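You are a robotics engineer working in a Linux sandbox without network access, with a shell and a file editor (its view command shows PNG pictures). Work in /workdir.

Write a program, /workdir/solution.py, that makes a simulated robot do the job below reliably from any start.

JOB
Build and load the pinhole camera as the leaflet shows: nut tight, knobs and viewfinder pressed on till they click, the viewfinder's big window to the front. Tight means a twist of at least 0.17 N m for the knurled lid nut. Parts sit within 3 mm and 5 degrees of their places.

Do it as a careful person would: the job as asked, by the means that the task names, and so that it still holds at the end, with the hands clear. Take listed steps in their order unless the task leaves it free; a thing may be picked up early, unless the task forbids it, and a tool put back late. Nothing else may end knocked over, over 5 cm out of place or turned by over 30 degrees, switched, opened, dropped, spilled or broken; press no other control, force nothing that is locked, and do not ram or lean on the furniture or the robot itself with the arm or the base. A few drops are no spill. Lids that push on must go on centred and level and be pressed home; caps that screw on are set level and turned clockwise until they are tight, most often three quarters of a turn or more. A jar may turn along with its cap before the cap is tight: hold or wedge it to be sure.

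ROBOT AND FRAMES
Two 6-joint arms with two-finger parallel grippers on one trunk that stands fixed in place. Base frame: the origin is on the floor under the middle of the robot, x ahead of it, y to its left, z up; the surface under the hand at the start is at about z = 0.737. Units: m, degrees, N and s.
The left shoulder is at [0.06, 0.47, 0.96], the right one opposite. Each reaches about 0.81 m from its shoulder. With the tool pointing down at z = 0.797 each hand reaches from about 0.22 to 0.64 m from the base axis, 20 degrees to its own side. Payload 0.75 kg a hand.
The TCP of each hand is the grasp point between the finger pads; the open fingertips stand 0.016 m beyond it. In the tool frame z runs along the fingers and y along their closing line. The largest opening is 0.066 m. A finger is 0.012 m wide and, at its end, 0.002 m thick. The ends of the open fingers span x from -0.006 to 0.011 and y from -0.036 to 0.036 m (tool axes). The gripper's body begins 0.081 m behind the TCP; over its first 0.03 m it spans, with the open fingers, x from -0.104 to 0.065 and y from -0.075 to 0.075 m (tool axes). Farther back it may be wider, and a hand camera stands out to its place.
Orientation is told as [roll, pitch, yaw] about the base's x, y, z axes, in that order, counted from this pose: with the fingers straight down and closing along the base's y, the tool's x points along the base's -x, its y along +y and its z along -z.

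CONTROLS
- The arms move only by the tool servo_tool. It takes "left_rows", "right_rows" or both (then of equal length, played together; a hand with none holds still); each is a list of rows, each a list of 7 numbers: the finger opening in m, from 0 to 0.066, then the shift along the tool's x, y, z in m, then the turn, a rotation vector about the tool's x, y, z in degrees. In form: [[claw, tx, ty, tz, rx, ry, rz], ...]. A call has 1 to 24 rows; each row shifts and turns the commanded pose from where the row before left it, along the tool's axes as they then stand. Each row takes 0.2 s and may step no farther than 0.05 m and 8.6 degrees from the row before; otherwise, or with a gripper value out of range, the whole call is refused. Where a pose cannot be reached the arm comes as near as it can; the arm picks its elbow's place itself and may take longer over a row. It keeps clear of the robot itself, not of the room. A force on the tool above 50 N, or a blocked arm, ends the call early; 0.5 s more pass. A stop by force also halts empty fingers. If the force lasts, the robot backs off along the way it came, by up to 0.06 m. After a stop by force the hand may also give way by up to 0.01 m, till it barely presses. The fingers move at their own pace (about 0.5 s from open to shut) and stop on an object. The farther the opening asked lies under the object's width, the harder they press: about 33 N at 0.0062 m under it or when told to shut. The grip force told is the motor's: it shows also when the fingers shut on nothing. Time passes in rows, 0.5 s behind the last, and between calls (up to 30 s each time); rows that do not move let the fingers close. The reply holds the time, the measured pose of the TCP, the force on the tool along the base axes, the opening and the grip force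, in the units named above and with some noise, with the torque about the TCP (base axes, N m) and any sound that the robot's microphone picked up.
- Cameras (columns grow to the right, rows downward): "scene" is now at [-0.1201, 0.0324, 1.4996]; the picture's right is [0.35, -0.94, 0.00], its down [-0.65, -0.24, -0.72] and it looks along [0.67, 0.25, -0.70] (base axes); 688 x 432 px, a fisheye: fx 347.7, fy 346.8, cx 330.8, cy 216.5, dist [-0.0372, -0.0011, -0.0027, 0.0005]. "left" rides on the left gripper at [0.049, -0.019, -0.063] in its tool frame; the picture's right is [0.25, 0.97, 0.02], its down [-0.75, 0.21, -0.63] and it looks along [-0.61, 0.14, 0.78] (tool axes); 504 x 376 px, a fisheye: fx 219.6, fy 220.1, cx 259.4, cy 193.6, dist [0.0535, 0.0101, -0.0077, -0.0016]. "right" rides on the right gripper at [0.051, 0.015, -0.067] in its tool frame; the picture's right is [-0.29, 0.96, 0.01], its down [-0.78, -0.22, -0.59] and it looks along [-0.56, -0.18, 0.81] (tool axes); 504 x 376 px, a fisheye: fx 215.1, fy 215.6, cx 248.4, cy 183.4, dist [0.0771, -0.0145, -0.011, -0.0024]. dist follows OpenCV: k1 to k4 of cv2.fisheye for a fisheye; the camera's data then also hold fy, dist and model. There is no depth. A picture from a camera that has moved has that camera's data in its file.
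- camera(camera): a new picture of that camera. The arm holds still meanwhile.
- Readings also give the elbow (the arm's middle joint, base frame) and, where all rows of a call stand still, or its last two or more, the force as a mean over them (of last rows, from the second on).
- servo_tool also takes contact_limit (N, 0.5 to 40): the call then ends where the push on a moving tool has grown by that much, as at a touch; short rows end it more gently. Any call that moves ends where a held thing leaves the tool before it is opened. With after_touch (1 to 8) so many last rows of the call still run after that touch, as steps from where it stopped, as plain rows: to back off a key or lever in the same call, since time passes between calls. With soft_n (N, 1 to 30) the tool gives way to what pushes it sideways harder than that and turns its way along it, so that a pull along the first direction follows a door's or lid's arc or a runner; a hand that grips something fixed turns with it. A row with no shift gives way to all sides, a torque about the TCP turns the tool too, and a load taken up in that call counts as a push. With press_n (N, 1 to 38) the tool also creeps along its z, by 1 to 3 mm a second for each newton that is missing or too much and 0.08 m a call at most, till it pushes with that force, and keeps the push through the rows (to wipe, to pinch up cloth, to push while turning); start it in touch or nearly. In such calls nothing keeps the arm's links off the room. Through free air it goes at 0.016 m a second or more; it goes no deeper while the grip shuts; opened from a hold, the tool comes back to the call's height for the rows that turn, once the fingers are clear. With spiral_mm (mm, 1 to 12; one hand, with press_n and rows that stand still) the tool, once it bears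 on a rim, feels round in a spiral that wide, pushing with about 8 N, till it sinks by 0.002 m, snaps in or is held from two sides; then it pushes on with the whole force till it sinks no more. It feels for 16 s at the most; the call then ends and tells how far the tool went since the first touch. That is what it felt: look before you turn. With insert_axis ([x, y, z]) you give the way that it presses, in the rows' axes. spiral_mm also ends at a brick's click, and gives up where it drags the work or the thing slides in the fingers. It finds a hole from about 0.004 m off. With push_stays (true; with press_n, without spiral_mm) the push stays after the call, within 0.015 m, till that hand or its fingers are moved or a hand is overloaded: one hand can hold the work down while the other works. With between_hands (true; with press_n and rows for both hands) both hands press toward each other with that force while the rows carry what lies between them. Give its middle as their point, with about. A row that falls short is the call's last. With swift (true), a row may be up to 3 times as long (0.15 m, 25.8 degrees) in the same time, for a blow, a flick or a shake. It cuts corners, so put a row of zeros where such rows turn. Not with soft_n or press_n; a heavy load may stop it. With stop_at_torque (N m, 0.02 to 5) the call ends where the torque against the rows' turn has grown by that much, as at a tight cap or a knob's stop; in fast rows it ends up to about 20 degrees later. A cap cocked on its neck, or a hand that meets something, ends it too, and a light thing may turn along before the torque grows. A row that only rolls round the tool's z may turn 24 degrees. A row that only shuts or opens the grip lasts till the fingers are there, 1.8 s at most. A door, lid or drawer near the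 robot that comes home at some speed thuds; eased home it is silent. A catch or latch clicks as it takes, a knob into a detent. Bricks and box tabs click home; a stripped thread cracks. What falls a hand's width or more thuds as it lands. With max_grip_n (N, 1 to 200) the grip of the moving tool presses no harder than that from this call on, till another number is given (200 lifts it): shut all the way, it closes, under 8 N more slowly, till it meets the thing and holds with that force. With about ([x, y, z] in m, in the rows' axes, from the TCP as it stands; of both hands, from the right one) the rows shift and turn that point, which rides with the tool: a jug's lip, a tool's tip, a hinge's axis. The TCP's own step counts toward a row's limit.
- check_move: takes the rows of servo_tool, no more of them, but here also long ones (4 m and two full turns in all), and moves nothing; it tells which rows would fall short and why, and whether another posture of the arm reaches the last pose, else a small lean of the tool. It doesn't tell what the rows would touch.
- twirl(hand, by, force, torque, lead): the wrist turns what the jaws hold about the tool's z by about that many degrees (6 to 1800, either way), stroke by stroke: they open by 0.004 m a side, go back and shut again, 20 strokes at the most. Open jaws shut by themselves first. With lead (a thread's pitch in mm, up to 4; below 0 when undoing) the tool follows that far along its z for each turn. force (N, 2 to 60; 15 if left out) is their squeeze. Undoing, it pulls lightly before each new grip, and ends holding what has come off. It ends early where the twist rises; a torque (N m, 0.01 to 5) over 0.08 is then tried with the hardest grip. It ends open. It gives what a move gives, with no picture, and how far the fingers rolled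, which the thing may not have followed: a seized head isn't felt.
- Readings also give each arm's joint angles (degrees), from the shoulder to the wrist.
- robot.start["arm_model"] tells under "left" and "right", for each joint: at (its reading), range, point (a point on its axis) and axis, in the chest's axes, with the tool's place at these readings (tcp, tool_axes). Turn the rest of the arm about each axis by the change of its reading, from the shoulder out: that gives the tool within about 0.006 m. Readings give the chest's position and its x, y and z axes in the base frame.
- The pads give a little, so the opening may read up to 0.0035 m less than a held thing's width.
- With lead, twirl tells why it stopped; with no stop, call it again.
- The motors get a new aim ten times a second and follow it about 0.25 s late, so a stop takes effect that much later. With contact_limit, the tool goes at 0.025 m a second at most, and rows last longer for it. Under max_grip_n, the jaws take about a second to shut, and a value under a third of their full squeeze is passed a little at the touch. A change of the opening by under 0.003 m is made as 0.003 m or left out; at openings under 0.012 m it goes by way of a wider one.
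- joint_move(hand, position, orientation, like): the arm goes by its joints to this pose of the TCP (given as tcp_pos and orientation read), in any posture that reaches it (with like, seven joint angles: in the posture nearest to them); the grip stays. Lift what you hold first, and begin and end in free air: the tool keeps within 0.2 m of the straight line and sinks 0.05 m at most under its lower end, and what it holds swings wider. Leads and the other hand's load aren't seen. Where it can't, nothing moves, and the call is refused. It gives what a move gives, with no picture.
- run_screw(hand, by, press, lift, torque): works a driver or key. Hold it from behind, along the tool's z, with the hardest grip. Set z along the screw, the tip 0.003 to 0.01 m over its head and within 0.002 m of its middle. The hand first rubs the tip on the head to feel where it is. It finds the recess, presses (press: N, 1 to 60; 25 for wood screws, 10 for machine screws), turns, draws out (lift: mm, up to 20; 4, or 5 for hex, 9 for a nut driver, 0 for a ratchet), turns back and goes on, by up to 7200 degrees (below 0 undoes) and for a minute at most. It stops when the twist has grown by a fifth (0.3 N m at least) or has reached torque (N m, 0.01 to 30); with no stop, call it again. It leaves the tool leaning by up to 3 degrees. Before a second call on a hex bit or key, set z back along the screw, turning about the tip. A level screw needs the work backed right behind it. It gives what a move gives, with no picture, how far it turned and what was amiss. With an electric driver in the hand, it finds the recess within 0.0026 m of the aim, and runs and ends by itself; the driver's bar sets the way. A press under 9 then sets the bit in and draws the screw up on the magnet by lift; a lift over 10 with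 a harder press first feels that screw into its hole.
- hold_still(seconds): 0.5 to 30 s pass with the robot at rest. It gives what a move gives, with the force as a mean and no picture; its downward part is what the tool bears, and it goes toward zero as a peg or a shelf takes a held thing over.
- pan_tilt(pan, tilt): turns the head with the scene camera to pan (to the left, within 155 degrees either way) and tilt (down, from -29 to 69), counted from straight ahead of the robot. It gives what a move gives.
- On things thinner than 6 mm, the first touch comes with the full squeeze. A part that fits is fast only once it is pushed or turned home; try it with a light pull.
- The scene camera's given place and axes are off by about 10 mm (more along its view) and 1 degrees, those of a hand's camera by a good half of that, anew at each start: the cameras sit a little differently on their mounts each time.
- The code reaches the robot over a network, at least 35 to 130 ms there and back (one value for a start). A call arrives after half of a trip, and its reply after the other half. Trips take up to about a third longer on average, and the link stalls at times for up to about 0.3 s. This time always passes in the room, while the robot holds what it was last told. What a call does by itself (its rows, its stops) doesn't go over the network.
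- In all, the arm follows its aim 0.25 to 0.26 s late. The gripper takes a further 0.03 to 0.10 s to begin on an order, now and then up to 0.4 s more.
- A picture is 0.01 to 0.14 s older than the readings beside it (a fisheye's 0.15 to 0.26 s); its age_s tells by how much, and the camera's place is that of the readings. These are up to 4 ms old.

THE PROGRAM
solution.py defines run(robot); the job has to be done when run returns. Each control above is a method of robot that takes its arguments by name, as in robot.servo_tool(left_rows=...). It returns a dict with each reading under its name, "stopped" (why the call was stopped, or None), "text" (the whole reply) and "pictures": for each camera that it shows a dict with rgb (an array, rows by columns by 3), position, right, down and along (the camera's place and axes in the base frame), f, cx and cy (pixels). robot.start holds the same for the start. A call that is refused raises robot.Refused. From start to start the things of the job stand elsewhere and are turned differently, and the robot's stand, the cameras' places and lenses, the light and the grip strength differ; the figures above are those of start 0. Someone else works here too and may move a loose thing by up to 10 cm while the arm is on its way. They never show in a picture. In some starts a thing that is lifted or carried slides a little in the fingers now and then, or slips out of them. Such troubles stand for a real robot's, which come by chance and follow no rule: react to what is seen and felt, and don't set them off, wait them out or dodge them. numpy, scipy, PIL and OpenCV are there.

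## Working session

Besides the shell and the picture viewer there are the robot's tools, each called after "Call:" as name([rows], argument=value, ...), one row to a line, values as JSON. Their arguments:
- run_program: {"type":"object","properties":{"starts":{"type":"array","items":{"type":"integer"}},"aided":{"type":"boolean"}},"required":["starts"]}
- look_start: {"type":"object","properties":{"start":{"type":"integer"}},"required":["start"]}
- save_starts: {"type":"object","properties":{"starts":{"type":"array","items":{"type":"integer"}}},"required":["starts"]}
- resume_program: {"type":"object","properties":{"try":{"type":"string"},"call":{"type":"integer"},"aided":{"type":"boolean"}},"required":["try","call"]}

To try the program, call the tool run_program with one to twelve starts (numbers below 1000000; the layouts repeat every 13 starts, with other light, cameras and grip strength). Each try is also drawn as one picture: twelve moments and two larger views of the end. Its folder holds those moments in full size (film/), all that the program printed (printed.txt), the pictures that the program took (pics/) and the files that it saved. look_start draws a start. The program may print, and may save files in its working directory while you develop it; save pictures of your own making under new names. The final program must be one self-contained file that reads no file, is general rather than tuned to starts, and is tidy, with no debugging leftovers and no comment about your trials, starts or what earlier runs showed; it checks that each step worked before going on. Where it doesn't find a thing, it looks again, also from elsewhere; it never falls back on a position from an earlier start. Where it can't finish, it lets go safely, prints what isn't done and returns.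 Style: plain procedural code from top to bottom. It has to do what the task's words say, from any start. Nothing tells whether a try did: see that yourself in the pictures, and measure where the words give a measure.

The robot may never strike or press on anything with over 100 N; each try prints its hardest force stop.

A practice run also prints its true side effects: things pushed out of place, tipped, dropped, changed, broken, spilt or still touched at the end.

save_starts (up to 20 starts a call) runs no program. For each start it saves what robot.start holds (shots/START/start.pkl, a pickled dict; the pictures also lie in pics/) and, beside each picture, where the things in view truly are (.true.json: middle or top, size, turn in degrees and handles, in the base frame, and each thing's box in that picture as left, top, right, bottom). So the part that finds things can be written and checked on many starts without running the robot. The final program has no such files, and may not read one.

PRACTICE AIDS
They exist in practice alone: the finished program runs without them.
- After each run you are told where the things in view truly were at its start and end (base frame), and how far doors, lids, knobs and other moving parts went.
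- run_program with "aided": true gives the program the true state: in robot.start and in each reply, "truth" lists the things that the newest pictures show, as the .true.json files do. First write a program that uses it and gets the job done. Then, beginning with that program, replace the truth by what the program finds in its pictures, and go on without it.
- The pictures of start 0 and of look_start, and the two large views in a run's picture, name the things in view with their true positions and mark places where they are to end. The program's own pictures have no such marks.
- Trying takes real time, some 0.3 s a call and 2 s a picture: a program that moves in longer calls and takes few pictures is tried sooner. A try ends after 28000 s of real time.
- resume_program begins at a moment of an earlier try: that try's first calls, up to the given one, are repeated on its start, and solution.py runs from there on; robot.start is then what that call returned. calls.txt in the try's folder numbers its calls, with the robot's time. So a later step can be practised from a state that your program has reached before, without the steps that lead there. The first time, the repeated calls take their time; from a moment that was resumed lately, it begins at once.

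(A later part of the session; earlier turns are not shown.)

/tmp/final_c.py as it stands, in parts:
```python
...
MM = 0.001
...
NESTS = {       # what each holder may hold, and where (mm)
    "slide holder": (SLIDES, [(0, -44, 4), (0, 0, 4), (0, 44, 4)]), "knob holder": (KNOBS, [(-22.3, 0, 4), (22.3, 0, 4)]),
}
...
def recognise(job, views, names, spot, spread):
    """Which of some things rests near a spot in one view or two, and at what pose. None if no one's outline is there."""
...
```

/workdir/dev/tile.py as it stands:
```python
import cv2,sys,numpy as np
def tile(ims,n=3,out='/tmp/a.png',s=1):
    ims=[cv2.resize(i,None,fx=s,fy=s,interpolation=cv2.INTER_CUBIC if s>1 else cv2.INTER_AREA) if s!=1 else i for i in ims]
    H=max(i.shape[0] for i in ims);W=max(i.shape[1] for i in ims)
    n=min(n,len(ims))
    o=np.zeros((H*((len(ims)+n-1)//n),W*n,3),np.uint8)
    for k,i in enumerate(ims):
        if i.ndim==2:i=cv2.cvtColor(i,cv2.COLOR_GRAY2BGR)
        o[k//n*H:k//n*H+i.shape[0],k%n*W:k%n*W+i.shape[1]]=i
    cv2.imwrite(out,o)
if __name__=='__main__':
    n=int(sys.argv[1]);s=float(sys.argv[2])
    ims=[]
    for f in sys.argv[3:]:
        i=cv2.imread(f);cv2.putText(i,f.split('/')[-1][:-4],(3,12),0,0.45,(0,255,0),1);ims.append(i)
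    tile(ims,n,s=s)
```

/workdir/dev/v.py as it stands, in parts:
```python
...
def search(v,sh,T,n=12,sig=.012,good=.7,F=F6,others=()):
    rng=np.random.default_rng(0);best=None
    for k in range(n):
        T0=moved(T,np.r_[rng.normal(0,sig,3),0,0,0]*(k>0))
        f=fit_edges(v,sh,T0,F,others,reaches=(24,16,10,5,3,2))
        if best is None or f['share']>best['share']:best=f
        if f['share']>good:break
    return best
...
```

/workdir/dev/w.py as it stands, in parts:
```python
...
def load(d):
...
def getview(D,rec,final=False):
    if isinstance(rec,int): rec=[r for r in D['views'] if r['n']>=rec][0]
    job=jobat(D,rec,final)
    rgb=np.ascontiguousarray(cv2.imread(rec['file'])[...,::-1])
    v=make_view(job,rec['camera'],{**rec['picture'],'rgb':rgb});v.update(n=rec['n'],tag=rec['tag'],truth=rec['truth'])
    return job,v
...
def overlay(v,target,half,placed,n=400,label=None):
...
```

```bash
cd /workdir && ./n 051_130 | grep -E "spot|nests|survey|forget|holder|FITTED|body " | cut -c1-200 | head -120; grep -n "def update_holder" -A32 src/*.py | cut -d- -f3- ; grep -n "def refit" -A22 src/*.py | cut -d- -f3-;  grep -n "def surroundings" -A10 src/*.py | cut -d- -f3-
```

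```text
6 body from afar [66 64 22 4 3 3 3 3 2 2 0]
8 body left 0.919 0.137 1.01 751 [368.3 52.1] 59.5
10 body left 0.916 0.483 1.06 735 [379.2 48.3] 61.4
12 body left 0.908 0.609 1.06 737 [377.9 48.7] 61.4
14 body left 0.896 0.702 1.06 735 [377.3 49.9] 61.7
16 body left 0.885 0.703 1.06 736 [376.9 50.4] 61.7
18 body left 0.789 0.799 1.06 735 [377.2 50.2] 61.6
21 body right 0.828 0.813 1.06 735 [383.6 55.2] 62.5
23 body right 0.834 0.872 1.06 736 [382.1 54.3] 62.3
25 body right 0.747 0.975 1.06 737 [381.2 54.1] 62
28 body right 0.801 0.985 1.06 737 [380.9 54.1] 62
30 body right 0.712 1.16 1.06 738 [380.9 54.4] 61.9
32 body right 0.85 1.2 1.06 737 [381.1 54.5] 62
53 spot [579 -250 745.4] 144 1 ('slide holder', 0.59, 3594, 1.0)
55 place slide holder 0.475 177 [1 3.9 -6.3] [0.2 -1.5 -0.1]
55 holder moved [0.9 3.3 -6.3 0.1 -1.9 -0.7]
55 nests slide holder ['mask' 'plate' 'shutter'] [0 0 0 0 0 0 0 0 0]
58 spot [537 305 745.4] 139 1 ('knob holder', 0.54, 3806, 1.0)
60 place knob holder 0.613 312 [-3.5 -5.2 -5.3] [-1.4 -0.8 0]
60 holder moved [0.2 -3.8 -5.7 -1.7 -0.9 -0.2]
60 nests knob holder ['knob' 'second knob'] [0 0 0 0]
62 spot [582 305 745.4] 114 1 ('finder', 0.49, 419, 1.0)
64 spot [576 299 745.4] 111 1 ('plate', 0.45, 935, -0.0)
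66 spot [582 305 745.4] 80.9 1 None
69 spot [717 -313 745.4] 81.3 1 None
71 spot [654 -121 745.4] 60.1 1 ('knob', 0.74, 394, -1.0)
74 spot [480 257 745.4] 55.6 1 None
76 spot [633 227 745.4] 50.2 1 ('film', 0.96, 911, 1.0)
78 spot [564 194 745.4] 44.7 1 None
80 spot [450 23 745.4] 50.4 1 ('spool', 0.98, 1158, 1.0)
84 spot [666 -109 745.4] 39.3 1 ('nut', 0.59, 257, 1.0)
87 spot [516 -352 745.4] 38.8 1 ('second knob', 0.76, 401, -1.0)
92 spot [819 200 745.4] 30.1 2 None
98 spot [450 74 745.4] 15.6 2 None
104 spot [717 -313 745.4] 81.3 2 ('lid', 0.96, 5729, -1.0)
110 spot [582 305 745.4] 80.6 2 ('mask', 0.8, 654, -1.0)
115 spot [570 287 745.4] 70.5 2 None
120 spot [483 260 745.4] 50.9 2 None
125 spot [564 194 745.4] 41.6 2 None
130 spot [570 287 745.4] 69.9 2 None
135 spot [804 194 745.4] 18.2 2 None
139 spot [840 197 745.4] 13.1 2 None
144 spot [570 287 745.4] 69.7 2 None
148 spot [480 263 745.4] 50.4 2 ('shutter', 0.57, 274, 0.0)
148 survey [] ['WRONG slide holder 560 mm -29 deg' 'WRONG knob holder 575 mm -62 deg' 'WRONG finder 53 mm 71 deg' 'WRONG plate 46 mm 39 deg' 'WRONG shutter 42 mm -88 deg']
148 bring body [] [-51.1 -54.5 0 0 0 -136.9]
152 place body 0.942 1253 [0 -0.1 -0.1] [0.1 0 0]
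160 closed body 5.4 6.34 [-0.1 0 -0.2]
163 held body 0.942 431 [0.2 -0.1 0.3] [-0.1 0.1 -0.2]
176 place body 0.828 665 [0 -0.3 -0.1] [-0.3 0.2 0]
176 bring body [] [-1.1 1.1 0.1 0.3 -0.2 0]
180 body right 0.804 1.19 1.06 738 [330.8 0.1] -75.2
182 body right 0.784 1.16 1.06 738 [330.7 0.1] -75.2
185 body right 0.811 1.18 1.06 738 [330.6 0.4] -75.2
187 body right 0.726 1.2 1.06 738 [330.2 0.3] -75.3
189 body right 0.716 1.19 1.06 738 [330.3 0.2] -75.3
192 body left 0.907 1.21 1.06 738 [330.5 -0.1] -75.3
194 body left 0.832 1.25 1.06 738 [330.8 -0.4] -75.3
196 body left 0.818 1.24 1.06 738 [331 -0.5] -75.4
199 body left 0.843 1.25 1.06 737 [331 -0.7] -75.3
202 body left 0.858 1.31 1.06 738 [330.8 -0.8] -75.2
202 bring body [] [-0.8 0.8 0 0 0 0.2]
244 place body 0.903 611 [-0.3 1 0.3] [0.2 0.3 0.6]
251 place body 0.911 642 [-0.2 0.1 0.2] [0 0 0]
251 FITTED mask TRUE off [0 0.3 -0.1] yaw -180 tilt 0
256 forget shutter None
256 forget plate None
279 place slide holder 0.532 210 [0.9 -4 -5.2] [-0.1 -1.8 -0.5]
279 holder moved [0.6 -6.7 -5.2 -0.1 -1.9 0.9]
279 nests slide holder ['plate' 'shutter'] [0 0 0 0]
285 spot [576 299 745.6] 109 2 None
290 spot [567 197 745.6] 38.7 2 None
294 spot [514 322.6 764.6] 88.8 2 None
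299 spot [396 59 745.6] 19.2 2 None
304 spot [408 14 745.6] 18.2 2 None
308 spot [570 296 745.6] 105 2 None
313 spot [564 194 745.6] 40 2 None
317 spot [514 322.6 764.6] 88.8 2 None
322 spot [561 -202 745.6] 15.3 2 None
327 spot [837 -223 745.6] 15.6 2 None
332 spot [543 -226 745.6] 30.3 2 None
343 on body 4 None
343 survey ['plate' 'shutter'] ['WRONG slide holder 567 mm -28 deg' 'WRONG knob holder 575 mm -62 deg' 'WRONG finder 53 mm 71 deg']
365 place slide holder 0.552 233 [-0.4 0.3 2] [-0.3 -0.9 -0.1]
365 holder moved [-0.6 1.9 4.7 -0.3 -0.6 -0.1]
365 nests slide holder ['plate' 'shutter'] [0 0 0 0]
371 spot [576 299 745.6] 110 2 None
376 spot [567 194 745.6] 40 2 None
380 spot [514 322.6 764.6] 88.8 2 None
385 spot [402 35 745.6] 17 2 None
389 spot [822 194 745.6] 24.4 2 None
394 spot [576 299 745.6] 106 2 None
398 spot [564 194 745.6] 38.9 2 None
402 spot [514 322.6 764.6] 88.8 2 None
408 spot [624 -115 745.6] 11.2 2 None
413 spot [396 50 745.6] 11.2 2 None
419 spot [611.4 -257.3 762.5] 131 2 None
429 on body 4 None
429 survey ['plate' 'shutter'] ['WRONG slide holder 564 mm -28 deg' 'WRONG knob holder 575 mm -62 deg' 'WRONG finder 53 mm 71 deg']
452 place slide holder 0.464 198 [2.9 2.1 -1.3] [0.2 0.8 2.9]
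452 holder moved [-0.1 6.9 -1.2 0.2 0.8 -0.2]
452 nests slide holder ['plate' 'shutter'] [0 0 0 0]
458 spot [579 302 745.6] 109 2 None
463 spot [567 194 745.6] 42.5 2 None
467 spot [514 322.6 764.6] 88.8 2 None
472 spot [411 26 745.6] 37 2 None
476 spot [576 299 745.6] 106 2 None
481 spot [402 50 745.6] 13.1 2 None
486 spot [564 194 745.6] 41.2 2 None
490 spot [514 322.6 764.6] 88.8 2 None
496 spot [747 17 745.6] 17 2 None
504 spot [681 -94 745.6] 11.2 2 None
509 spot [501 -364 745.6] 11.2 2 None
522 on body 4 None
522 survey ['plate' 'shutter'] ['WRONG slide holder 558 mm -28 deg' 'WRONG knob holder 575 mm -62 deg' 'WRONG finder 53 mm 71 deg']
545 place slide holder 0.473 149 [0.1 0.6 -1.2] [-0.2 0.6 0]
545 holder moved [-0.1 0.1 -1.7 -0.2 0.7 -0.2]
545 nests slide holder ['plate' 'shutter'] [0 0 0 0]
550 spot [525 266 745.6] 109 2 None
554 spot [573 296 745.6] 106 2 None
src/i_handle.py:43:def update_holder(job, views, holder):
    """Fit a holder near its known place, by its colour too, and move what stands in it along. Gives whether it was seen."""
    before, inside = job["places"][holder], [name for name in job["places"] if holder_of(job, name) == holder]
    fits = [fit_resting(job, views, holder, before @ shift(0.011 * way), 3) for way in (0 * X, X, -X, Y, -Y)]
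    job["places"][holder] = max(fits, key=merit)["pose"]
    seen = update_place(job, views, holder, 1.5)
    note("  holder moved", gap(before, job["places"][holder]) / UNITS)
    for name in inside:
        job["places"][name] = job["places"][holder] @ inv(before) @ job["places"][name]
    return seen


def update_held(job, views, hand):
    """Fit the pose of the held part in the fingers, and keep the fit if it is good."""
    arm, tool = job[hand], tool_pose(job, hand)
    pose = tool @ arm["held"]
    steps = freedom(pose, (2.5, 0.4, 1.5), (2.5, 3, 1), apply(inv(arm["held"]), PAD - 4 * MM * Z), tool[:3, :3])
    found = refit(job, views, arm["holds"], pose, steps, 0.6)
    note("  held", arm["holds"], found["share"], found["count"], gap(arm["held"], inv(tool) @ found["pose"])[:3] / MM, gap(arm["held"], inv(tool) @ found["pose"])[3:] / DEG)
    if found["share"] > 0.8 * SEEN:
        arm["held"] = inv(tool) @ found["pose"]
    return found["share"] > 0.8 * SEEN


def squeezed(held, grasp):
    """The pose in the tool that a part takes when the pads centre and square it."""
    pinch = apply(held, grasp["pinch"])
    closing = held[:3, :3] @ grasp["closing"]
    return shift(pinch * (1, 0, 1)) @ turn(np.cross(closing, Y)) @ shift(-pinch) @ held


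def close_on(job, hand, name, grasp, pose):
    """Shut the fingers on a part at a pose. Gives whether they hold it."""
src/i_handle.py:19:def refit(job, views, name, pose, steps, enough=0.7, tries=8):
    """The best fit of a thing's edges near a pose, from several starts if the first is poor."""
    best = None
    for guess in np.random.default_rng(1).normal(size=(tries, steps.shape[1])) * np.linspace(0, 1.5, tries)[:, None] ** 0.5:
        found = fit_edges(views, job["shapes"][name], moved(pose, steps @ guess), steps, surroundings(job, name), (10, 6, 3, 2), pose)
        if best is None or found["share"] > best["share"] + 0.02:
            best = found
        if best["share"] > enough:
            break
    return best


def update_place(job, views, name, spread=4, enough=SEEN):
    """Fit a resting thing near its known place. Gives whether it is there. A part in a holder keeps the place of its nest."""
    pose, middle = job["places"][name], job["shapes"][name]["middle"]
    found = refit(job, views, name, pose, freedom(pose, (spread, spread, 1.5 * len(views)), (0.4, 0.4, spread)))
    note("  place", name, found["share"], found["count"], gap(pose, found["pose"])[:3] / MM, gap(pose, found["pose"])[3:] / DEG)
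    if holder_of(job, name):
        return found["share"] > SEEN and length((apply(found["pose"], middle) - apply(pose, middle))[:2]) < 7 * MM
    if found["share"] > enough:
        job["places"][name] = found["pose"]
    return found["share"] > enough

src/i_handle.py:13:def surroundings(job, name):
    """All other things, as (shape, pose) pairs."""
    held = {job[hand]["holds"]: tool_pose(job, hand) @ job[hand]["held"] for hand in HANDS if job[hand]["holds"]}
    return [(job["shapes"][other], pose) for other, pose in {**job["places"], **held}.items() if other != name]


def refit(job, views, name, pose, steps, enough=0.7, tries=8):
    """The best fit of a thing's edges near a pose, from several starts if the first is poor."""
    best = None
    for guess in np.random.default_rng(1).normal(size=(tries, steps.shape[1])) * np.linspace(0, 1.5, tries)[:, None] ** 0.5:
        found = fit_edges(views, job["shapes"][name], moved(pose, steps @ guess), steps, surroundings(job, name), (10, 6, 3, 2), pose)
```

```bash
cd /workdir && cat dev/w.py; cat dev/t_rec.py; cat dev/sv.py | head -40; ls runs | sed 's/_start.*//' | uniq -c | tr '\n' ' '; ls runs/*/dev.pkl | wc -l; nproc
```

```text
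import sys,glob,pickle,time,json,os;sys.path.insert(0,'/workdir/dev')
for f in sorted(glob.glob('/workdir/src/*.py')): exec(compile(open(f).read(),f,'exec'))
_mv=make_view
exec(open('/workdir/dev/harness.py').read())
make_view=_mv
def note(*a): print(' '.join(('%.3g' % x if isinstance(x, float) else str(x)) for x in a))
from tile import tile
_s=open('/workdir/dev/v.py').read()
exec(_s[_s.index('def draw'):_s.index('def tpose')]+_s[_s.index('def refine'):]);F6=np.diag([.02]*3+[.1]*3)
def load(d):
    if not os.path.isdir(d): d=sorted(glob.glob('/workdir/runs/'+d.replace('_','_start')))[-1]
    D=pickle.load(open(d+'/dev.pkl','rb'));D['dir']=d
    for c in('left','right','scene'):
        fs=sorted(glob.glob(d+'/pics/*_%s.png'%c),key=lambda f:int(os.path.basename(f).split('_')[0]))
        js=[json.load(open(f[:-3]+'json')) if os.path.exists(f[:-3]+'json') else None for f in fs];k=0
        for r in D['views']:
            if r['camera']==c:
                m=[i for i,j in enumerate(js) if j and all(j.get(x)==(list(r['picture'][x]) if x!='age_s' else r['picture'].get(x)) for x in('position','along','age_s'))]
                r['file']=fs[m[-1]] if m else fs[min(k+(r['n']>0),len(fs)-1)];k+=r['n']>0
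    return D
def jobat(D,rec,final=False):
    job=copy.deepcopy(rec['job'])
    if final:
        last=D['views'][-1]['job']
        for h in HANDS:
            for k in('offsets','mount','fingers_seen'):job[h][k]=last[h][k]
        for k in('table','scale'):job[k]=last[k]
    job.setdefault('leaflet',(.8,0,0,.42));job.setdefault('dice',np.random.default_rng(0));job.setdefault('fitted',[]);job['sounds']='';job.setdefault('last_seen',{});job.setdefault('either_way',set())
    set_scale(job,job['scale']);return job
def getview(D,rec,final=False):
    if isinstance(rec,int): rec=[r for r in D['views'] if r['n']>=rec][0]
    job=jobat(D,rec,final)
    rgb=np.ascontiguousarray(cv2.imread(rec['file'])[...,::-1])
    v=make_view(job,rec['camera'],{**rec['picture'],'rgb':rgb});v.update(n=rec['n'],tag=rec['tag'],truth=rec['truth'])
    return job,v
def pic(v,gam=.6,label=None,flip=True):
    im=(255*(v['rgb'][...,::-1]/255.)**gam).astype(np.uint8)
    if flip and v['camera']!='scene':im=im[::-1,::-1]
    im=im.copy();cv2.putText(im,label or '%s %s'%(v['n'],v['tag']),(3,14),0,.5,(0,255,0),1);return im
def virt(v,target,half,n=300,gam=.6,label=None,asp=1):
    p=v['pose'][:3,3];a=unit(np.array(target)-p);r=unit(np.cross(a,Z));d=np.cross(a,r)
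    u,w=np.meshgrid(np.linspace(-half,half,n),np.linspace(-half*asp,half*asp,int(n*asp)))
    uv=project(v,np.array(target)+u[...,None]*r+w[...,None]*d).astype(np.float32)
    im=cv2.remap(np.ascontiguousarray(v['image'][...,::-1]),uv[...,0],uv[...,1],cv2.INTER_CUBIC)
    im=(255*np.clip(im*.85,0,1)**gam).astype(np.uint8)
    if label:cv2.putText(im,label,(3,14),0,.45,(0,120,0),1)
    return im
if os.path.exists('/tmp/a.png'):os.remove('/tmp/a.png')
RUNS=['012_1']+['013_%d'%k for k in(0,2,3,4,5,6,7,8,9,10,11,12)];RUNS[0],RUNS[1]=RUNS[1],RUNS[0]
def truthat(D,n,name):
    best=None
    for k,_,_,r in D['calls']:
        for t in r.get('truth') or []:
            if NAMES.get(t['name'])==name and (best is None or abs(k-n)<best[0]):best=(abs(k-n),t)
def offset(D):
    job=jobat(D,D['views'][-1]);return apply(job['places']['body'],np.array([0,-4,45.5])*MM*job['scale'])-D['truth']['body']['centre']
def stateat(D,n):
    job=jobat(D,[v for v in D['views'] if v['n']<=n][-1])
    r=[c for c in D['calls'] if c[0]<=n and 'left_joint angles' in c[3]][-1][3]; take_reading(job,r); return job
def series(D,name,a,b):
    job=jobat(D,D['views'][-1]);last=None
    for k,_,_,r in D['calls']:
        ts={NAMES.get(t['name']):t for t in r.get('truth') or []}
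        if a<=k<=b and name.replace('second ','') in ts and 'body' in ts:
            DEV['truth']=ts;DEV['last_truth']=r['truth'];s=rel_truth(job,name)[9:]
            if s!=last:print(k,s,end='; ')
            last=s
    print()
def sight_views(D,n):
    recs=[r for r in D['views'] if r['n']<=n][-3:]
    job=jobat(D,recs[-1]);hand=[h for h in HANDS if job[h]['holds']][0]
    recs=[r for r in recs if np.abs(r['job'][hand]['q']-job[hand]['q']).max()<.15*DEG and r['n']>n-14]
    return job,hand,[getview(D,r)[1] for r in recs]
def overlay(v,target,half,placed,n=400,label=None):
    im=virt(v,target,half,n,label=label)
    p=v['pose'][:3,3];a=unit(np.array(target)-p);r=unit(np.cross(a,Z));d=np.cross(a,r)
    for (shape,pose,others),col in zip(placed,((0,255,0),(0,0,255),(255,0,0))):
        for w in apply(pose,outline(v,shape,pose,others)[0]):
            w=p+(w-p)*((target-p)@a)/((w-p)@a)-target
            cv2.circle(im,(int((w@r/half+1)*n/2),int((w@d/half+1)*n/2)),1,col,-1)
    return im
exec(open('/workdir/dev/w.py').read())
G=pickle.load(open('/workdir/dev/G.pkl','rb'));rng=np.random.default_rng(0)
S={};good=bad=0;t0=time.time()
for run in RUNS[int(sys.argv[1])::2]:
    D=load(run);P,s=G[run];t=D['truth']['leaflet'];w,d,h=t['size']
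    L=shift(t['centre'])@turn(Z*t['yaw']*DEG)@shift(0,-d/2,-h/2)@LEAFLET_LEAN
    for rec in D['views']:
        n={'plate':'slide holder'}.get(rec['tag'],rec['tag'])
        if n not in RESTS or n in SLIDES or n=='body' or (n in KNOBS and P[n][2,2]>0): continue
        job,v=getview(D,rec,True);job['places']={'body':P['body'],'leaflet':L};job['leaflet']=(0,0,0,w);set_scale(job,s)
        if n not in NESTS: job['places'].update({k:P[k] for k in (*NESTS,*SLIDES)})
        c=apply(P[n],job['shapes'][n]['middle'])
        if sample(v['free'],project(v,c[None]))[0]<1 or (run,n) in [('013_0','knob holder'),('013_2','finder'),('013_9','finder'),('013_0','nut')]: continue
        r=recognise(job,v,[k for k in RESTS if k not in('body','second knob')],c+rng.normal(0,.005,3),.025)
        f=r;r=f and (f['name'],f['pose'])
        e=None if r is None else gap(P[n],r[1])/UNITS
        ok=r is not None and r[0]==n.replace('second ','') and length(e[:3])<8 and (length(e[3:5])<5 or n in KNOBS) and (n in ROUND or abs(e[5])<8 or (('holder' in n or n=='finder') and abs(e[5])>172))
        good+=ok;bad+=not ok
        if not ok: print(run,rec['n'],n,r and r[0],None if e is None else e.round(),f and '%.2f %.0f'%(f['share'],f['area']*1e6))
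        else: S.setdefault(n,[]).append((f['share']*100,f['area']*1e6))
print(good,bad,(time.time()-t0)/(good+bad))
for n in S: print(n,np.percentile(S[n],[0,20,50],axis=0).round().T.tolist())
exec(open('/workdir/dev/w.py').read())
# sv.py RUN cols scale n[:half[:name]]...   overlay with the program's beliefs
D=load(sys.argv[1]);ims=[]
if len(sys.argv)<5:print([(r['n'],r['camera'][0],r['tag']) for r in D['views']]);sys.exit()
for a in sys.argv[4:]:
    a=a.split(':');job,v=getview(D,int(a[0]));lab='%s %s'%(v['n'],v['tag'])
    if len(a)>1:
        P={**job['places'],**{job[h]['holds']:tool_pose(job,h)@job[h]['held'] for h in HANDS if job[h]['holds']}}
        p=apply(job['places']['body'],(0,0,.075)) if len(a)<3 else apply(tool_pose(job,a[2]),PAD) if a[2] in HANDS else apply(P[a[2]],job['shapes'][a[2]]['middle'])
        ims.append(virt(v,p,float(a[1])*MM,504,.6,lab,376/504));continue
    im=draw(v,surroundings(job,None),1,None,flip=False)
    e=cv2.Canny((v['free']*255).astype(np.uint8),50,100)>0;im[e]=(0,200,255)
    if v['camera']!='scene':im=im[::-1,::-1].copy()
    cv2.putText(im,lab,(3,14),0,.5,(0,255,0),1);ims.append(im)
tile(ims,int(sys.argv[2]),s=float(sys.argv[3]))
      1 003       1 004       1 005       1 006       3 007       1 008       1 009       1 010       1 011       1 012      12 013       1 014       1 015       1 016       1 017       1 018       2 019       2 020       2 021       3 022       2 023       3 024      11 025       8 026       6 027      12 028      12 029       1 030      12 031      12 032       8 033       8 034       8 035       8 036       8 037       6 038       8 039       1 040       1 041       1 042       8 043       8 044       8 045       6 046       6 047       6 048       8 049       8 050       1 051 183
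2
```

```bash
cd /workdir && python3 - <<'E'
import glob,re,collections
import numpy as np
S=collections.defaultdict(list)
for f in sorted(glob.glob('runs/0[2-5]*/notes.txt')):
    L=open(f).read().split('\n')
    first=[]
    for l in L:
        if ' survey ' in l:
            w=l; break
        if ' spot ' in l: first.append(l)
    else: continue
    if not any('body from afar' in l for l in L[:5]): continue
    if 'WRONG' in w or "survey []" not in w: print(f[5:18],w[:200])
    for l in first:
        m=re.search(r"\('([a-z ]+)', ([\d.]+), (\d+)",l)
        if m: S[m.group(1)].append((float(m.group(2)),int(m.group(3)),f[5:18]))
for k,v in S.items():
    a=np.array([x[:2] for x in v]);print(k,len(v),np.percentile(a[:,0],[0,2,5,10,25,50]).round(2),np.percentile(a[:,1],[0,2,5,10,25,50,100]).round(), [x for x in sorted(v)[:4]])
E
```

```text
023_start0/no 110 survey ['plate', 'shutter'] ['WRONG mask 37 mm 89 deg']
023_start5/no 81 survey [] ['WRONG shutter 3 mm -11 deg']
024_start6/no 81 survey [] ['WRONG slide holder 12 mm 0 deg', 'WRONG mask 12 mm 1 deg', 'WRONG plate 12 mm 0 deg', 'WRONG film 14 mm 0 deg']
025_start1/no 90 survey [] ['WRONG shutter 9 mm 177 deg']
025_start12/n 83 survey [] ['WRONG shutter 8 mm -6 deg']
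026_start0/no 151 survey ['shutter'] ['WRONG slide holder 23 mm 0 deg', 'WRONG plate 74 mm 81 deg', 'WRONG mask 40 mm 84 deg']
026_start2/no 85 survey [] ['WRONG finder 5 mm -18 deg']
026_start4/no 84 survey [] ['WRONG film 12 mm 0 deg', 'WRONG second knob 12 mm 0 deg']
027_start17/n 106 survey [] ['WRONG nut 12 mm 0 deg']
027_start19/n 86 survey [] ['WRONG mask 12 mm 1 deg', 'WRONG film 12 mm 0 deg']
028_start43/n 103 survey [] ['WRONG film 12 mm 0 deg', 'WRONG nut 13 mm 0 deg', 'WRONG second knob 12 mm 0 deg']
028_start45/n 83 survey [] ['WRONG film 13 mm 0 deg']
029_start45/n 79 survey [] ['WRONG slide holder 12 mm 0 deg', 'WRONG mask 13 mm 0 deg', 'WRONG plate 13 mm 0 deg', 'WRONG film 14 mm 0 deg']
029_start48/n 87 survey [] ['WRONG spool 12 mm 0 deg']
029_start56/n 84 survey [] ['WRONG film 12 mm 0 deg', 'WRONG nut 12 mm 0 deg', 'WRONG second knob 12 mm 0 deg']
029_start62/n 93 survey [] ['WRONG finder 7 mm -179 deg']
031_start48/n 80 survey [] ['WRONG shutter 6 mm -179 deg']
031_start54/n 79 survey [] ['WRONG shutter 8 mm 178 deg']
031_start55/n 87 survey [] ['WRONG shutter 8 mm 179 deg']
031_start58/n 79 survey [] ['WRONG slide holder 13 mm 1 deg', 'WRONG mask 14 mm 1 deg', 'WRONG plate 14 mm 1 deg', 'WRONG shutter 9 mm -178 deg', 'WRONG film 13 mm 0 deg']
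031_start59/n 83 survey [] ['WRONG shutter 10 mm 179 deg', 'WRONG finder 6 mm -178 deg']
031_start60/n 88 survey [] ['WRONG shutter 5 mm 179 deg', 'WRONG finder 0 mm 177 deg']
031_start61/n 74 survey [] ['WRONG shutter 8 mm -179 deg']
031_start62/n 79 survey [] ['WRONG shutter 10 mm 179 deg']
031_start63/n 114 survey [] ['WRONG shutter 4 mm -178 deg']
031_start64/n 76 survey [] ['WRONG finder 8 mm -179 deg']
032_start54/n 88 survey [] ['WRONG shutter 7 mm 179 deg', 'WRONG finder 4 mm 89 deg']
032_start59/n 79 survey [] ['WRONG shutter 11 mm -179 deg', 'WRONG finder 6 mm -179 deg']
032_start60/n 85 survey [] ['WRONG shutter 5 mm 179 deg', 'WRONG finder 1 mm -179 deg']
032_start65/n 80 survey [] ['WRONG shutter 4 mm -178 deg', 'WRONG finder 2 mm 178 deg']
032_start66/n 78 survey [] ['WRONG shutter 8 mm -179 deg', 'WRONG finder 2 mm -177 deg']
032_start68/n 77 survey [] ['WRONG shutter 9 mm 179 deg', 'WRONG finder 6 mm -178 deg']
032_start69/n 75 survey [] ['WRONG nut 12 mm 0 deg']
032_start70/n 74 survey [] ['WRONG finder 2 mm 179 deg']
032_start71/n 74 survey [] ['WRONG mask 12 mm 2 deg', 'WRONG shutter 5 mm -177 deg', 'WRONG film 13 mm 0 deg']
032_start74/n 75 survey [] ['WRONG shutter 8 mm -179 deg', 'WRONG lid 12 mm 0 deg']
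032_start75/n 113 survey [] ['WRONG finder 6 mm 177 deg']
032_start76/n 84 survey [] ['WRONG shutter 4 mm -178 deg', 'WRONG finder 2 mm -178 deg']
033_start54/n 87 survey [] ['WRONG shutter 7 mm 178 deg']
033_start59/n 85 survey [] ['WRONG shutter 11 mm 179 deg']
033_start71/n 74 survey [] ['WRONG slide holder 12 mm 0 deg', 'WRONG mask 13 mm 0 deg', 'WRONG plate 13 mm 0 deg', 'WRONG shutter 8 mm -179 deg', 'WRONG film 13 mm 0 deg']
033_start81/n 74 survey [] ['WRONG shutter 10 mm -178 deg', 'WRONG finder 5 mm 179 deg']
033_start85/n 85 survey [] ['WRONG shutter 11 mm -179 deg', 'WRONG finder 6 mm -178 deg']
033_start86/n 89 survey [] ['WRONG shutter 5 mm 179 deg', 'WRONG finder 1 mm 179 deg']
033_start87/n 76 survey [] ['WRONG shutter 8 mm 179 deg']
034_start91/n 91 survey [] ['WRONG shutter 4 mm -179 deg', 'WRONG finder 1 mm -178 deg']
034_start92/n 110 survey [] ['WRONG shutter 7 mm 179 deg', 'WRONG finder 1 mm -179 deg']
034_start93/n 90 survey [] ['WRONG shutter 6 mm 178 deg']
034_start94/n 82 survey [] ['WRONG shutter 9 mm 179 deg', 'WRONG finder 5 mm -179 deg']
034_start95/n 78 survey [] ['WRONG film 12 mm 0 deg']
034_start97/n 75 survey [] ['WRONG mask 12 mm 0 deg', 'WRONG plate 12 mm 0 deg', 'WRONG shutter 8 mm -179 deg', 'WRONG film 15 mm 0 deg']
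034_start98/n 106 survey ['plate'] ['WRONG shutter 11 mm -179 deg']
035_start23/n 79 survey [] ['WRONG shutter 10 mm 179 deg', 'WRONG finder 6 mm 178 deg']
035_start24/n 80 survey [] ['WRONG shutter 5 mm -177 deg']
035_start25/n 76 survey [] ['WRONG finder 9 mm 179 deg']
035_start26/n 80 survey [] ['WRONG shutter 6 mm -177 deg', 'WRONG finder 1 mm 179 deg']
035_start27/n 78 survey [] ['WRONG body 61 mm -1 deg', 'WRONG shutter 10 mm 179 deg']
035_start29/n 77 survey [] ['WRONG shutter 8 mm 179 deg', 'WRONG finder 4 mm -178 deg']
035_start30/n 82 survey [] ['WRONG finder 7 mm 177 deg', 'WRONG nut 12 mm 0 deg']
037_start32/n 76 survey [] ['WRONG mask 12 mm 0 deg', 'WRONG plate 13 mm 0 deg', 'WRONG shutter 8 mm 179 deg', 'WRONG film 12 mm 0 deg']
037_start33/n 77 survey [] ['WRONG shutter 11 mm -179 deg', 'WRONG finder 7 mm 179 deg']
037_start34/n 83 survey [] ['WRONG shutter 4 mm 179 deg']
037_start35/n 85 survey [] ['WRONG shutter 8 mm 179 deg']
037_start36/n 84 survey [] ['WRONG shutter 10 mm 179 deg', 'WRONG finder 8 mm 179 deg']
037_start37/n 82 survey [] ['WRONG shutter 5 mm -178 deg']
037_start38/n 81 survey [] ['WRONG shutter 10 mm -179 deg']
038_start13/n 77 survey [] ['WRONG finder 1 mm -179 deg']
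038_start15/n 88 survey [] ['WRONG shutter 7 mm 178 deg']
038_start21/n 88 survey [] ['WRONG shutter 4 mm -179 deg']
038_start49/n 78 survey [] ['WRONG shutter 9 mm 178 deg']
038_start67/n 82 survey [] ['WRONG shutter 5 mm 178 deg']
043_start0/no 85 survey [] ['WRONG shutter 0 mm -179 deg']
043_start1/no 75 survey [] ['WRONG shutter 8 mm -179 deg', 'WRONG finder 3 mm 179 deg']
043_start2/no 110 survey [] ['WRONG finder 7 mm 175 deg']
043_start3/no 109 survey [] ['WRONG shutter 9 mm 179 deg']
043_start4/no 80 survey [] ['WRONG nut 12 mm 0 deg']
043_start7/no 73 survey [] ['WRONG shutter 10 mm 179 deg', 'WRONG finder 6 mm -178 deg']
043_start9/no 78 survey [] ['WRONG shutter 8 mm 179 deg']
044_start0/no 89 survey [] ['WRONG shutter 1 mm -179 deg']
044_start1/no 78 survey [] ['WRONG shutter 8 mm 179 deg']
044_start4/no 79 survey [] ['WRONG second knob 12 mm 0 deg']
044_start7/no 109 survey [] ['WRONG shutter 11 mm 178 deg', 'WRONG finder 7 mm -178 deg']
044_start8/no 86 survey [] ['WRONG shutter 4 mm 179 deg']
044_start9/no 104 survey [] ['WRONG shutter 9 mm 179 deg', 'WRONG spool 12 mm 0 deg']
045_start0/no 87 survey [] ['WRONG shutter 4 mm 179 deg']
045_start1/no 75 survey [] ['WRONG shutter 8 mm 179 deg', 'WRONG finder 3 mm -179 deg']
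045_start10/n 82 survey [] ['WRONG shutter 10 mm 178 deg']
045_start2/no 81 survey [] ['WRONG shutter 8 mm 177 deg']
045_start3/no 79 survey [] ['WRONG shutter 11 mm 179 deg']
045_start6/no 73 survey [] ['WRONG slide holder 12 mm 0 deg', 'WRONG mask 13 mm 0 deg', 'WRONG plate 13 mm 0 deg', 'WRONG shutter 9 mm -179 deg', 'WRONG film 13 mm 0 deg']
045_start8/no 82 survey [] ['WRONG shutter 4 mm 179 deg', 'WRONG finder 1 mm 178 deg']
045_start9/no 82 survey [] ['WRONG shutter 9 mm 179 deg']
046_start0/no 86 survey [] ['WRONG shutter 4 mm 179 deg', 'WRONG finder 2 mm -178 deg']
046_start1/no 76 survey [] ['WRONG shutter 7 mm 179 deg', 'WRONG finder 3 mm 179 deg']
046_start2/no 81 survey [] ['WRONG shutter 4 mm 178 deg']
046_start3/no 77 survey [] ['WRONG shutter 10 mm 179 deg']
046_start6/no 76 survey [] ['WRONG slide holder 12 mm 0 deg', 'WRONG mask 13 mm 0 deg', 'WRONG plate 13 mm 0 deg', 'WRONG shutter 8 mm -179 deg', 'WRONG film 15 mm 0 deg']
046_start8/no 88 survey [] ['WRONG shutter 4 mm -179 deg']
047_start0/no 84 survey [] ['WRONG shutter 1 mm -179 deg']
047_start1/no 82 survey [] ['WRONG shutter 9 mm 179 deg', 'WRONG finder 3 mm 179 deg']
047_start10/n 77 survey [] ['WRONG shutter 11 mm 178 deg']
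047_start2/no 81 survey [] ['WRONG shutter 3 mm 178 deg']
047_start3/no 77 survey [] ['WRONG shutter 10 mm 179 deg']
047_start6/no 72 survey [] ['WRONG slide holder 12 mm 0 deg', 'WRONG mask 13 mm 0 deg', 'WRONG plate 13 mm 0 deg', 'WRONG shutter 9 mm -179 deg', 'WRONG film 13 mm 0 deg']
048_start11/n 109 survey [] ['WRONG shutter 4 mm -178 deg', 'WRONG finder 1 mm 178 deg']
048_start2/no 79 survey [] ['WRONG shutter 4 mm 178 deg']
048_start7/no 73 survey [] ['WRONG shutter 10 mm 178 deg']
051_start130/ 148 survey [] ['WRONG slide holder 560 mm -29 deg', 'WRONG knob holder 575 mm -62 deg', 'WRONG finder 53 mm 71 deg', 'WRONG plate 46 mm 39 deg', 'WRONG shutter 42 mm -88 deg']
lid 160 [0.8  0.83 0.84 0.88 0.94 0.96] [3039. 3204. 5712. 5981. 6826. 7465. 9614.] [(0.8, 9058, '033_start71/n'), (0.81, 9044, '032_start71/n'), (0.82, 5794, '026_start1/no'), (0.83, 5981, '047_start1/no')]
slide holder 160 [0.59 0.7  0.72 0.74 0.79 0.84] [ 3128.  5601.  6672.  7099.  7645.  8414. 11149.] [(0.59, 3594, '051_start130/'), (0.68, 7547, '029_start52/n'), (0.69, 9470, '037_start36/n'), (0.7, 9177, '046_start0/no')]
knob holder 160 [0.54 0.75 0.77 0.84 0.88 0.92] [1322. 1718. 1820. 1985. 2273. 2642. 4089.] [(0.54, 3806, '051_start130/'), (0.72, 1937, '032_start66/n'), (0.74, 2214, '031_start48/n'), (0.75, 2238, '028_start48/n')]
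knob 16 [0.74 0.75 0.76 0.76 0.78 0.81] [372. 379. 388. 398. 407. 418. 430.] [(0.74, 394, '051_start130/'), (0.76, 430, '038_start13/n'), (0.77, 372, '035_start26/n'), (0.77, 423, '032_start65/n')]
film 160 [0.89 0.91 0.92 0.93 0.95 0.96] [403. 521. 575. 614. 690. 758. 953.] [(0.89, 843, '035_start30/n'), (0.91, 670, '032_start66/n'), (0.91, 673, '028_start40/n'), (0.91, 723, '037_start37/n')]
finder 160 [0.48 0.52 0.56 0.61 0.65 0.7 ] [242. 268. 311. 371. 420. 474. 612.] [(0.48, 434, '032_start68/n'), (0.49, 419, '051_start130/'), (0.49, 488, '025_start11/n'), (0.52, 450, '026_start2/no')]
spool 160 [0.69 0.92 0.94 0.95 0.97 0.98] [ 405.  609.  760.  829.  890.  971. 1224.] [(0.69, 405, '029_start53/n'), (0.91, 928, '027_start16/n'), (0.92, 829, '046_start6/no'), (0.92, 856, '047_start6/no')]
second knob 78 [0.61 0.67 0.7  0.72 0.76 0.79] [309. 320. 325. 333. 355. 376. 443.] [(0.61, 356, '037_start37/n'), (0.65, 376, '032_start76/n'), (0.69, 386, '048_start11/n'), (0.7, 345, '027_start16/n')]
nut 160 [0.59 0.7  0.73 0.76 0.81 0.86] [208. 222. 242. 256. 304. 333. 425.] [(0.59, 257, '051_start130/'), (0.69, 238, '032_start65/n'), (0.69, 334, '035_start26/n'), (0.7, 263, '029_start48/n')]
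mask 3 [0.54 0.55 0.55 0.57 0.6  0.67] [254. 254. 255. 255. 258. 261. 654.] [(0.54, 261, '026_start0/no'), (0.67, 254, '023_start0/no'), (0.8, 654, '051_start130/')]
plate 2 [0.45 0.45 0.46 0.46 0.49 0.52] [470. 479. 493. 516. 586. 702. 935.] [(0.45, 935, '051_start130/'), (0.6, 470, '026_start0/no')]
shutter 1 [0.57 0.57 0.57 0.57 0.57 0.57] [274. 274. 274. 274. 274. 274. 274.] [(0.57, 274, '051_start130/')]
```

```bash
cd /workdir && cat > /tmp/t1.py <<'E'
exec(open('/workdir/dev/w.py').read())
D=load('051_130');ims=[]
for n,spot,size,name in ((53,(579,-250,745.4),144,'slide holder'),(58,(537,305,745.4),139,'knob holder'),(69,(717,-313,745.4),81,'lid'),(78,(564,194,745.4),44,'finder')):
    job,v=getview(D,n);spot=np.array(spot)*MM
    j2,_=getview(D,n+1)
    placed=[(job['shapes'][name],j2['places'][name],[])] if name in j2['places'] else []
    for k in NESTS: job['places'].pop(k,None)
    job['places'].pop('finder',None)
    for nm in ('slide holder','knob holder','lid','finder'):
        f=recognise(job,[v],[nm],spot,.02+.3*size*MM)
        print(n,nm,f and (round(f['share'],2),round(f['area']*1e6),f['count'],f['pose'][:3,3]/MM))
    ims.append(overlay(v,spot,.15,placed,500,str(n)))
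tile(ims,2)
E
python3 /tmp/t1.py
```

```text
53 slide holder (0.59, 3594, 245, array([ 610.47, -255.78,  737.89]))
53 knob holder (0.59, 2607, 338, array([ 653.89, -263.16,  737.28]))
53 lid None
53 finder (0.51, 189, 257, array([ 602.59, -248.54,  737.37]))
58 slide holder (0.94, 10671, 310, array([527.68, 301.29, 736.56]))
58 knob holder (0.54, 3806, 340, array([513.76, 326.41, 736.45]))
58 lid None
58 finder (0.58, 459, 286, array([621.51, 265.01, 751.27]))
69 slide holder None
69 knob holder (0.51, 3049, 291, array([ 691.02, -304.05,  737.46]))
69 lid (0.95, 8114, 324, array([ 691.84, -281.41,  737.94]))
69 finder None
78 slide holder None
78 knob holder None
78 lid None
78 finder (0.74, 529, 349, array([560.32, 193.6 , 736.64]))
```

View /tmp/a.png

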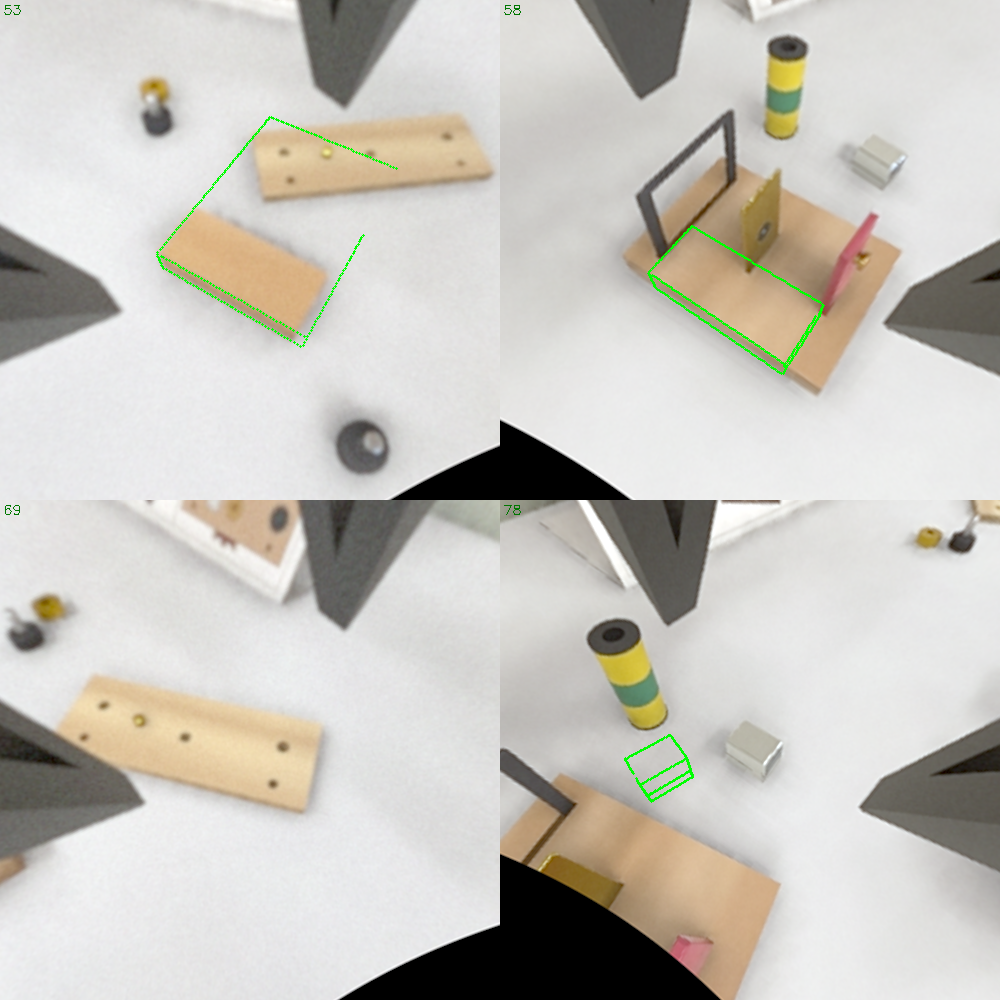

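```bash
cd /workdir && cat dev/ed.py && grep -n "not_found\|80 \* MM \*\* 2\|\"forgotten\"" src/*.py | cut -c1-220
```

```text
import os;os.chdir('/workdir')
def sub(f,*pairs):
    s=open(f).read()
    for a,b in zip(pairs[::2],pairs[1::2]):
        assert a in s,(f,a); s=s.replace(a,b)
    open(f,'w').write(s)
def between(f,a,b,new):
    s=open(f).read();i=s.index(a);j=s.index(b,i) if b else len(s);open(f,'w').write(s[:i]+new+s[j:])
src/e_look.py:175:           "forgotten": [], "not_found": 0, "sounds": "", "dice": np.random.default_rng(0)}
src/g_find.py:184:    most, best = 80 * MM ** 2, None
src/gg_survey.py:216:    job["forgotten"].append(name)
src/gg_survey.py:238:    doubtful = [name for name in SEATS if name in SLIDES or job["forgotten"].count(name) > 1]
src/gg_survey.py:366:    job["not_found"] = len(missing(job))
src/h_grasp.py:105:    eased = np.clip(job["forgotten"].count(name) - 1, 0, 3) * MM          # a part that keeps eluding the hands gets a smaller margin
src/i_handle.py:153:    enough = max(SEEN, SURE - 0.04 * max(1, job["forgotten"].count(name)))
src/m_main.py:33:        if "body" in missing(job) or attempt and len(missing(job)) > job["not_found"]:
```

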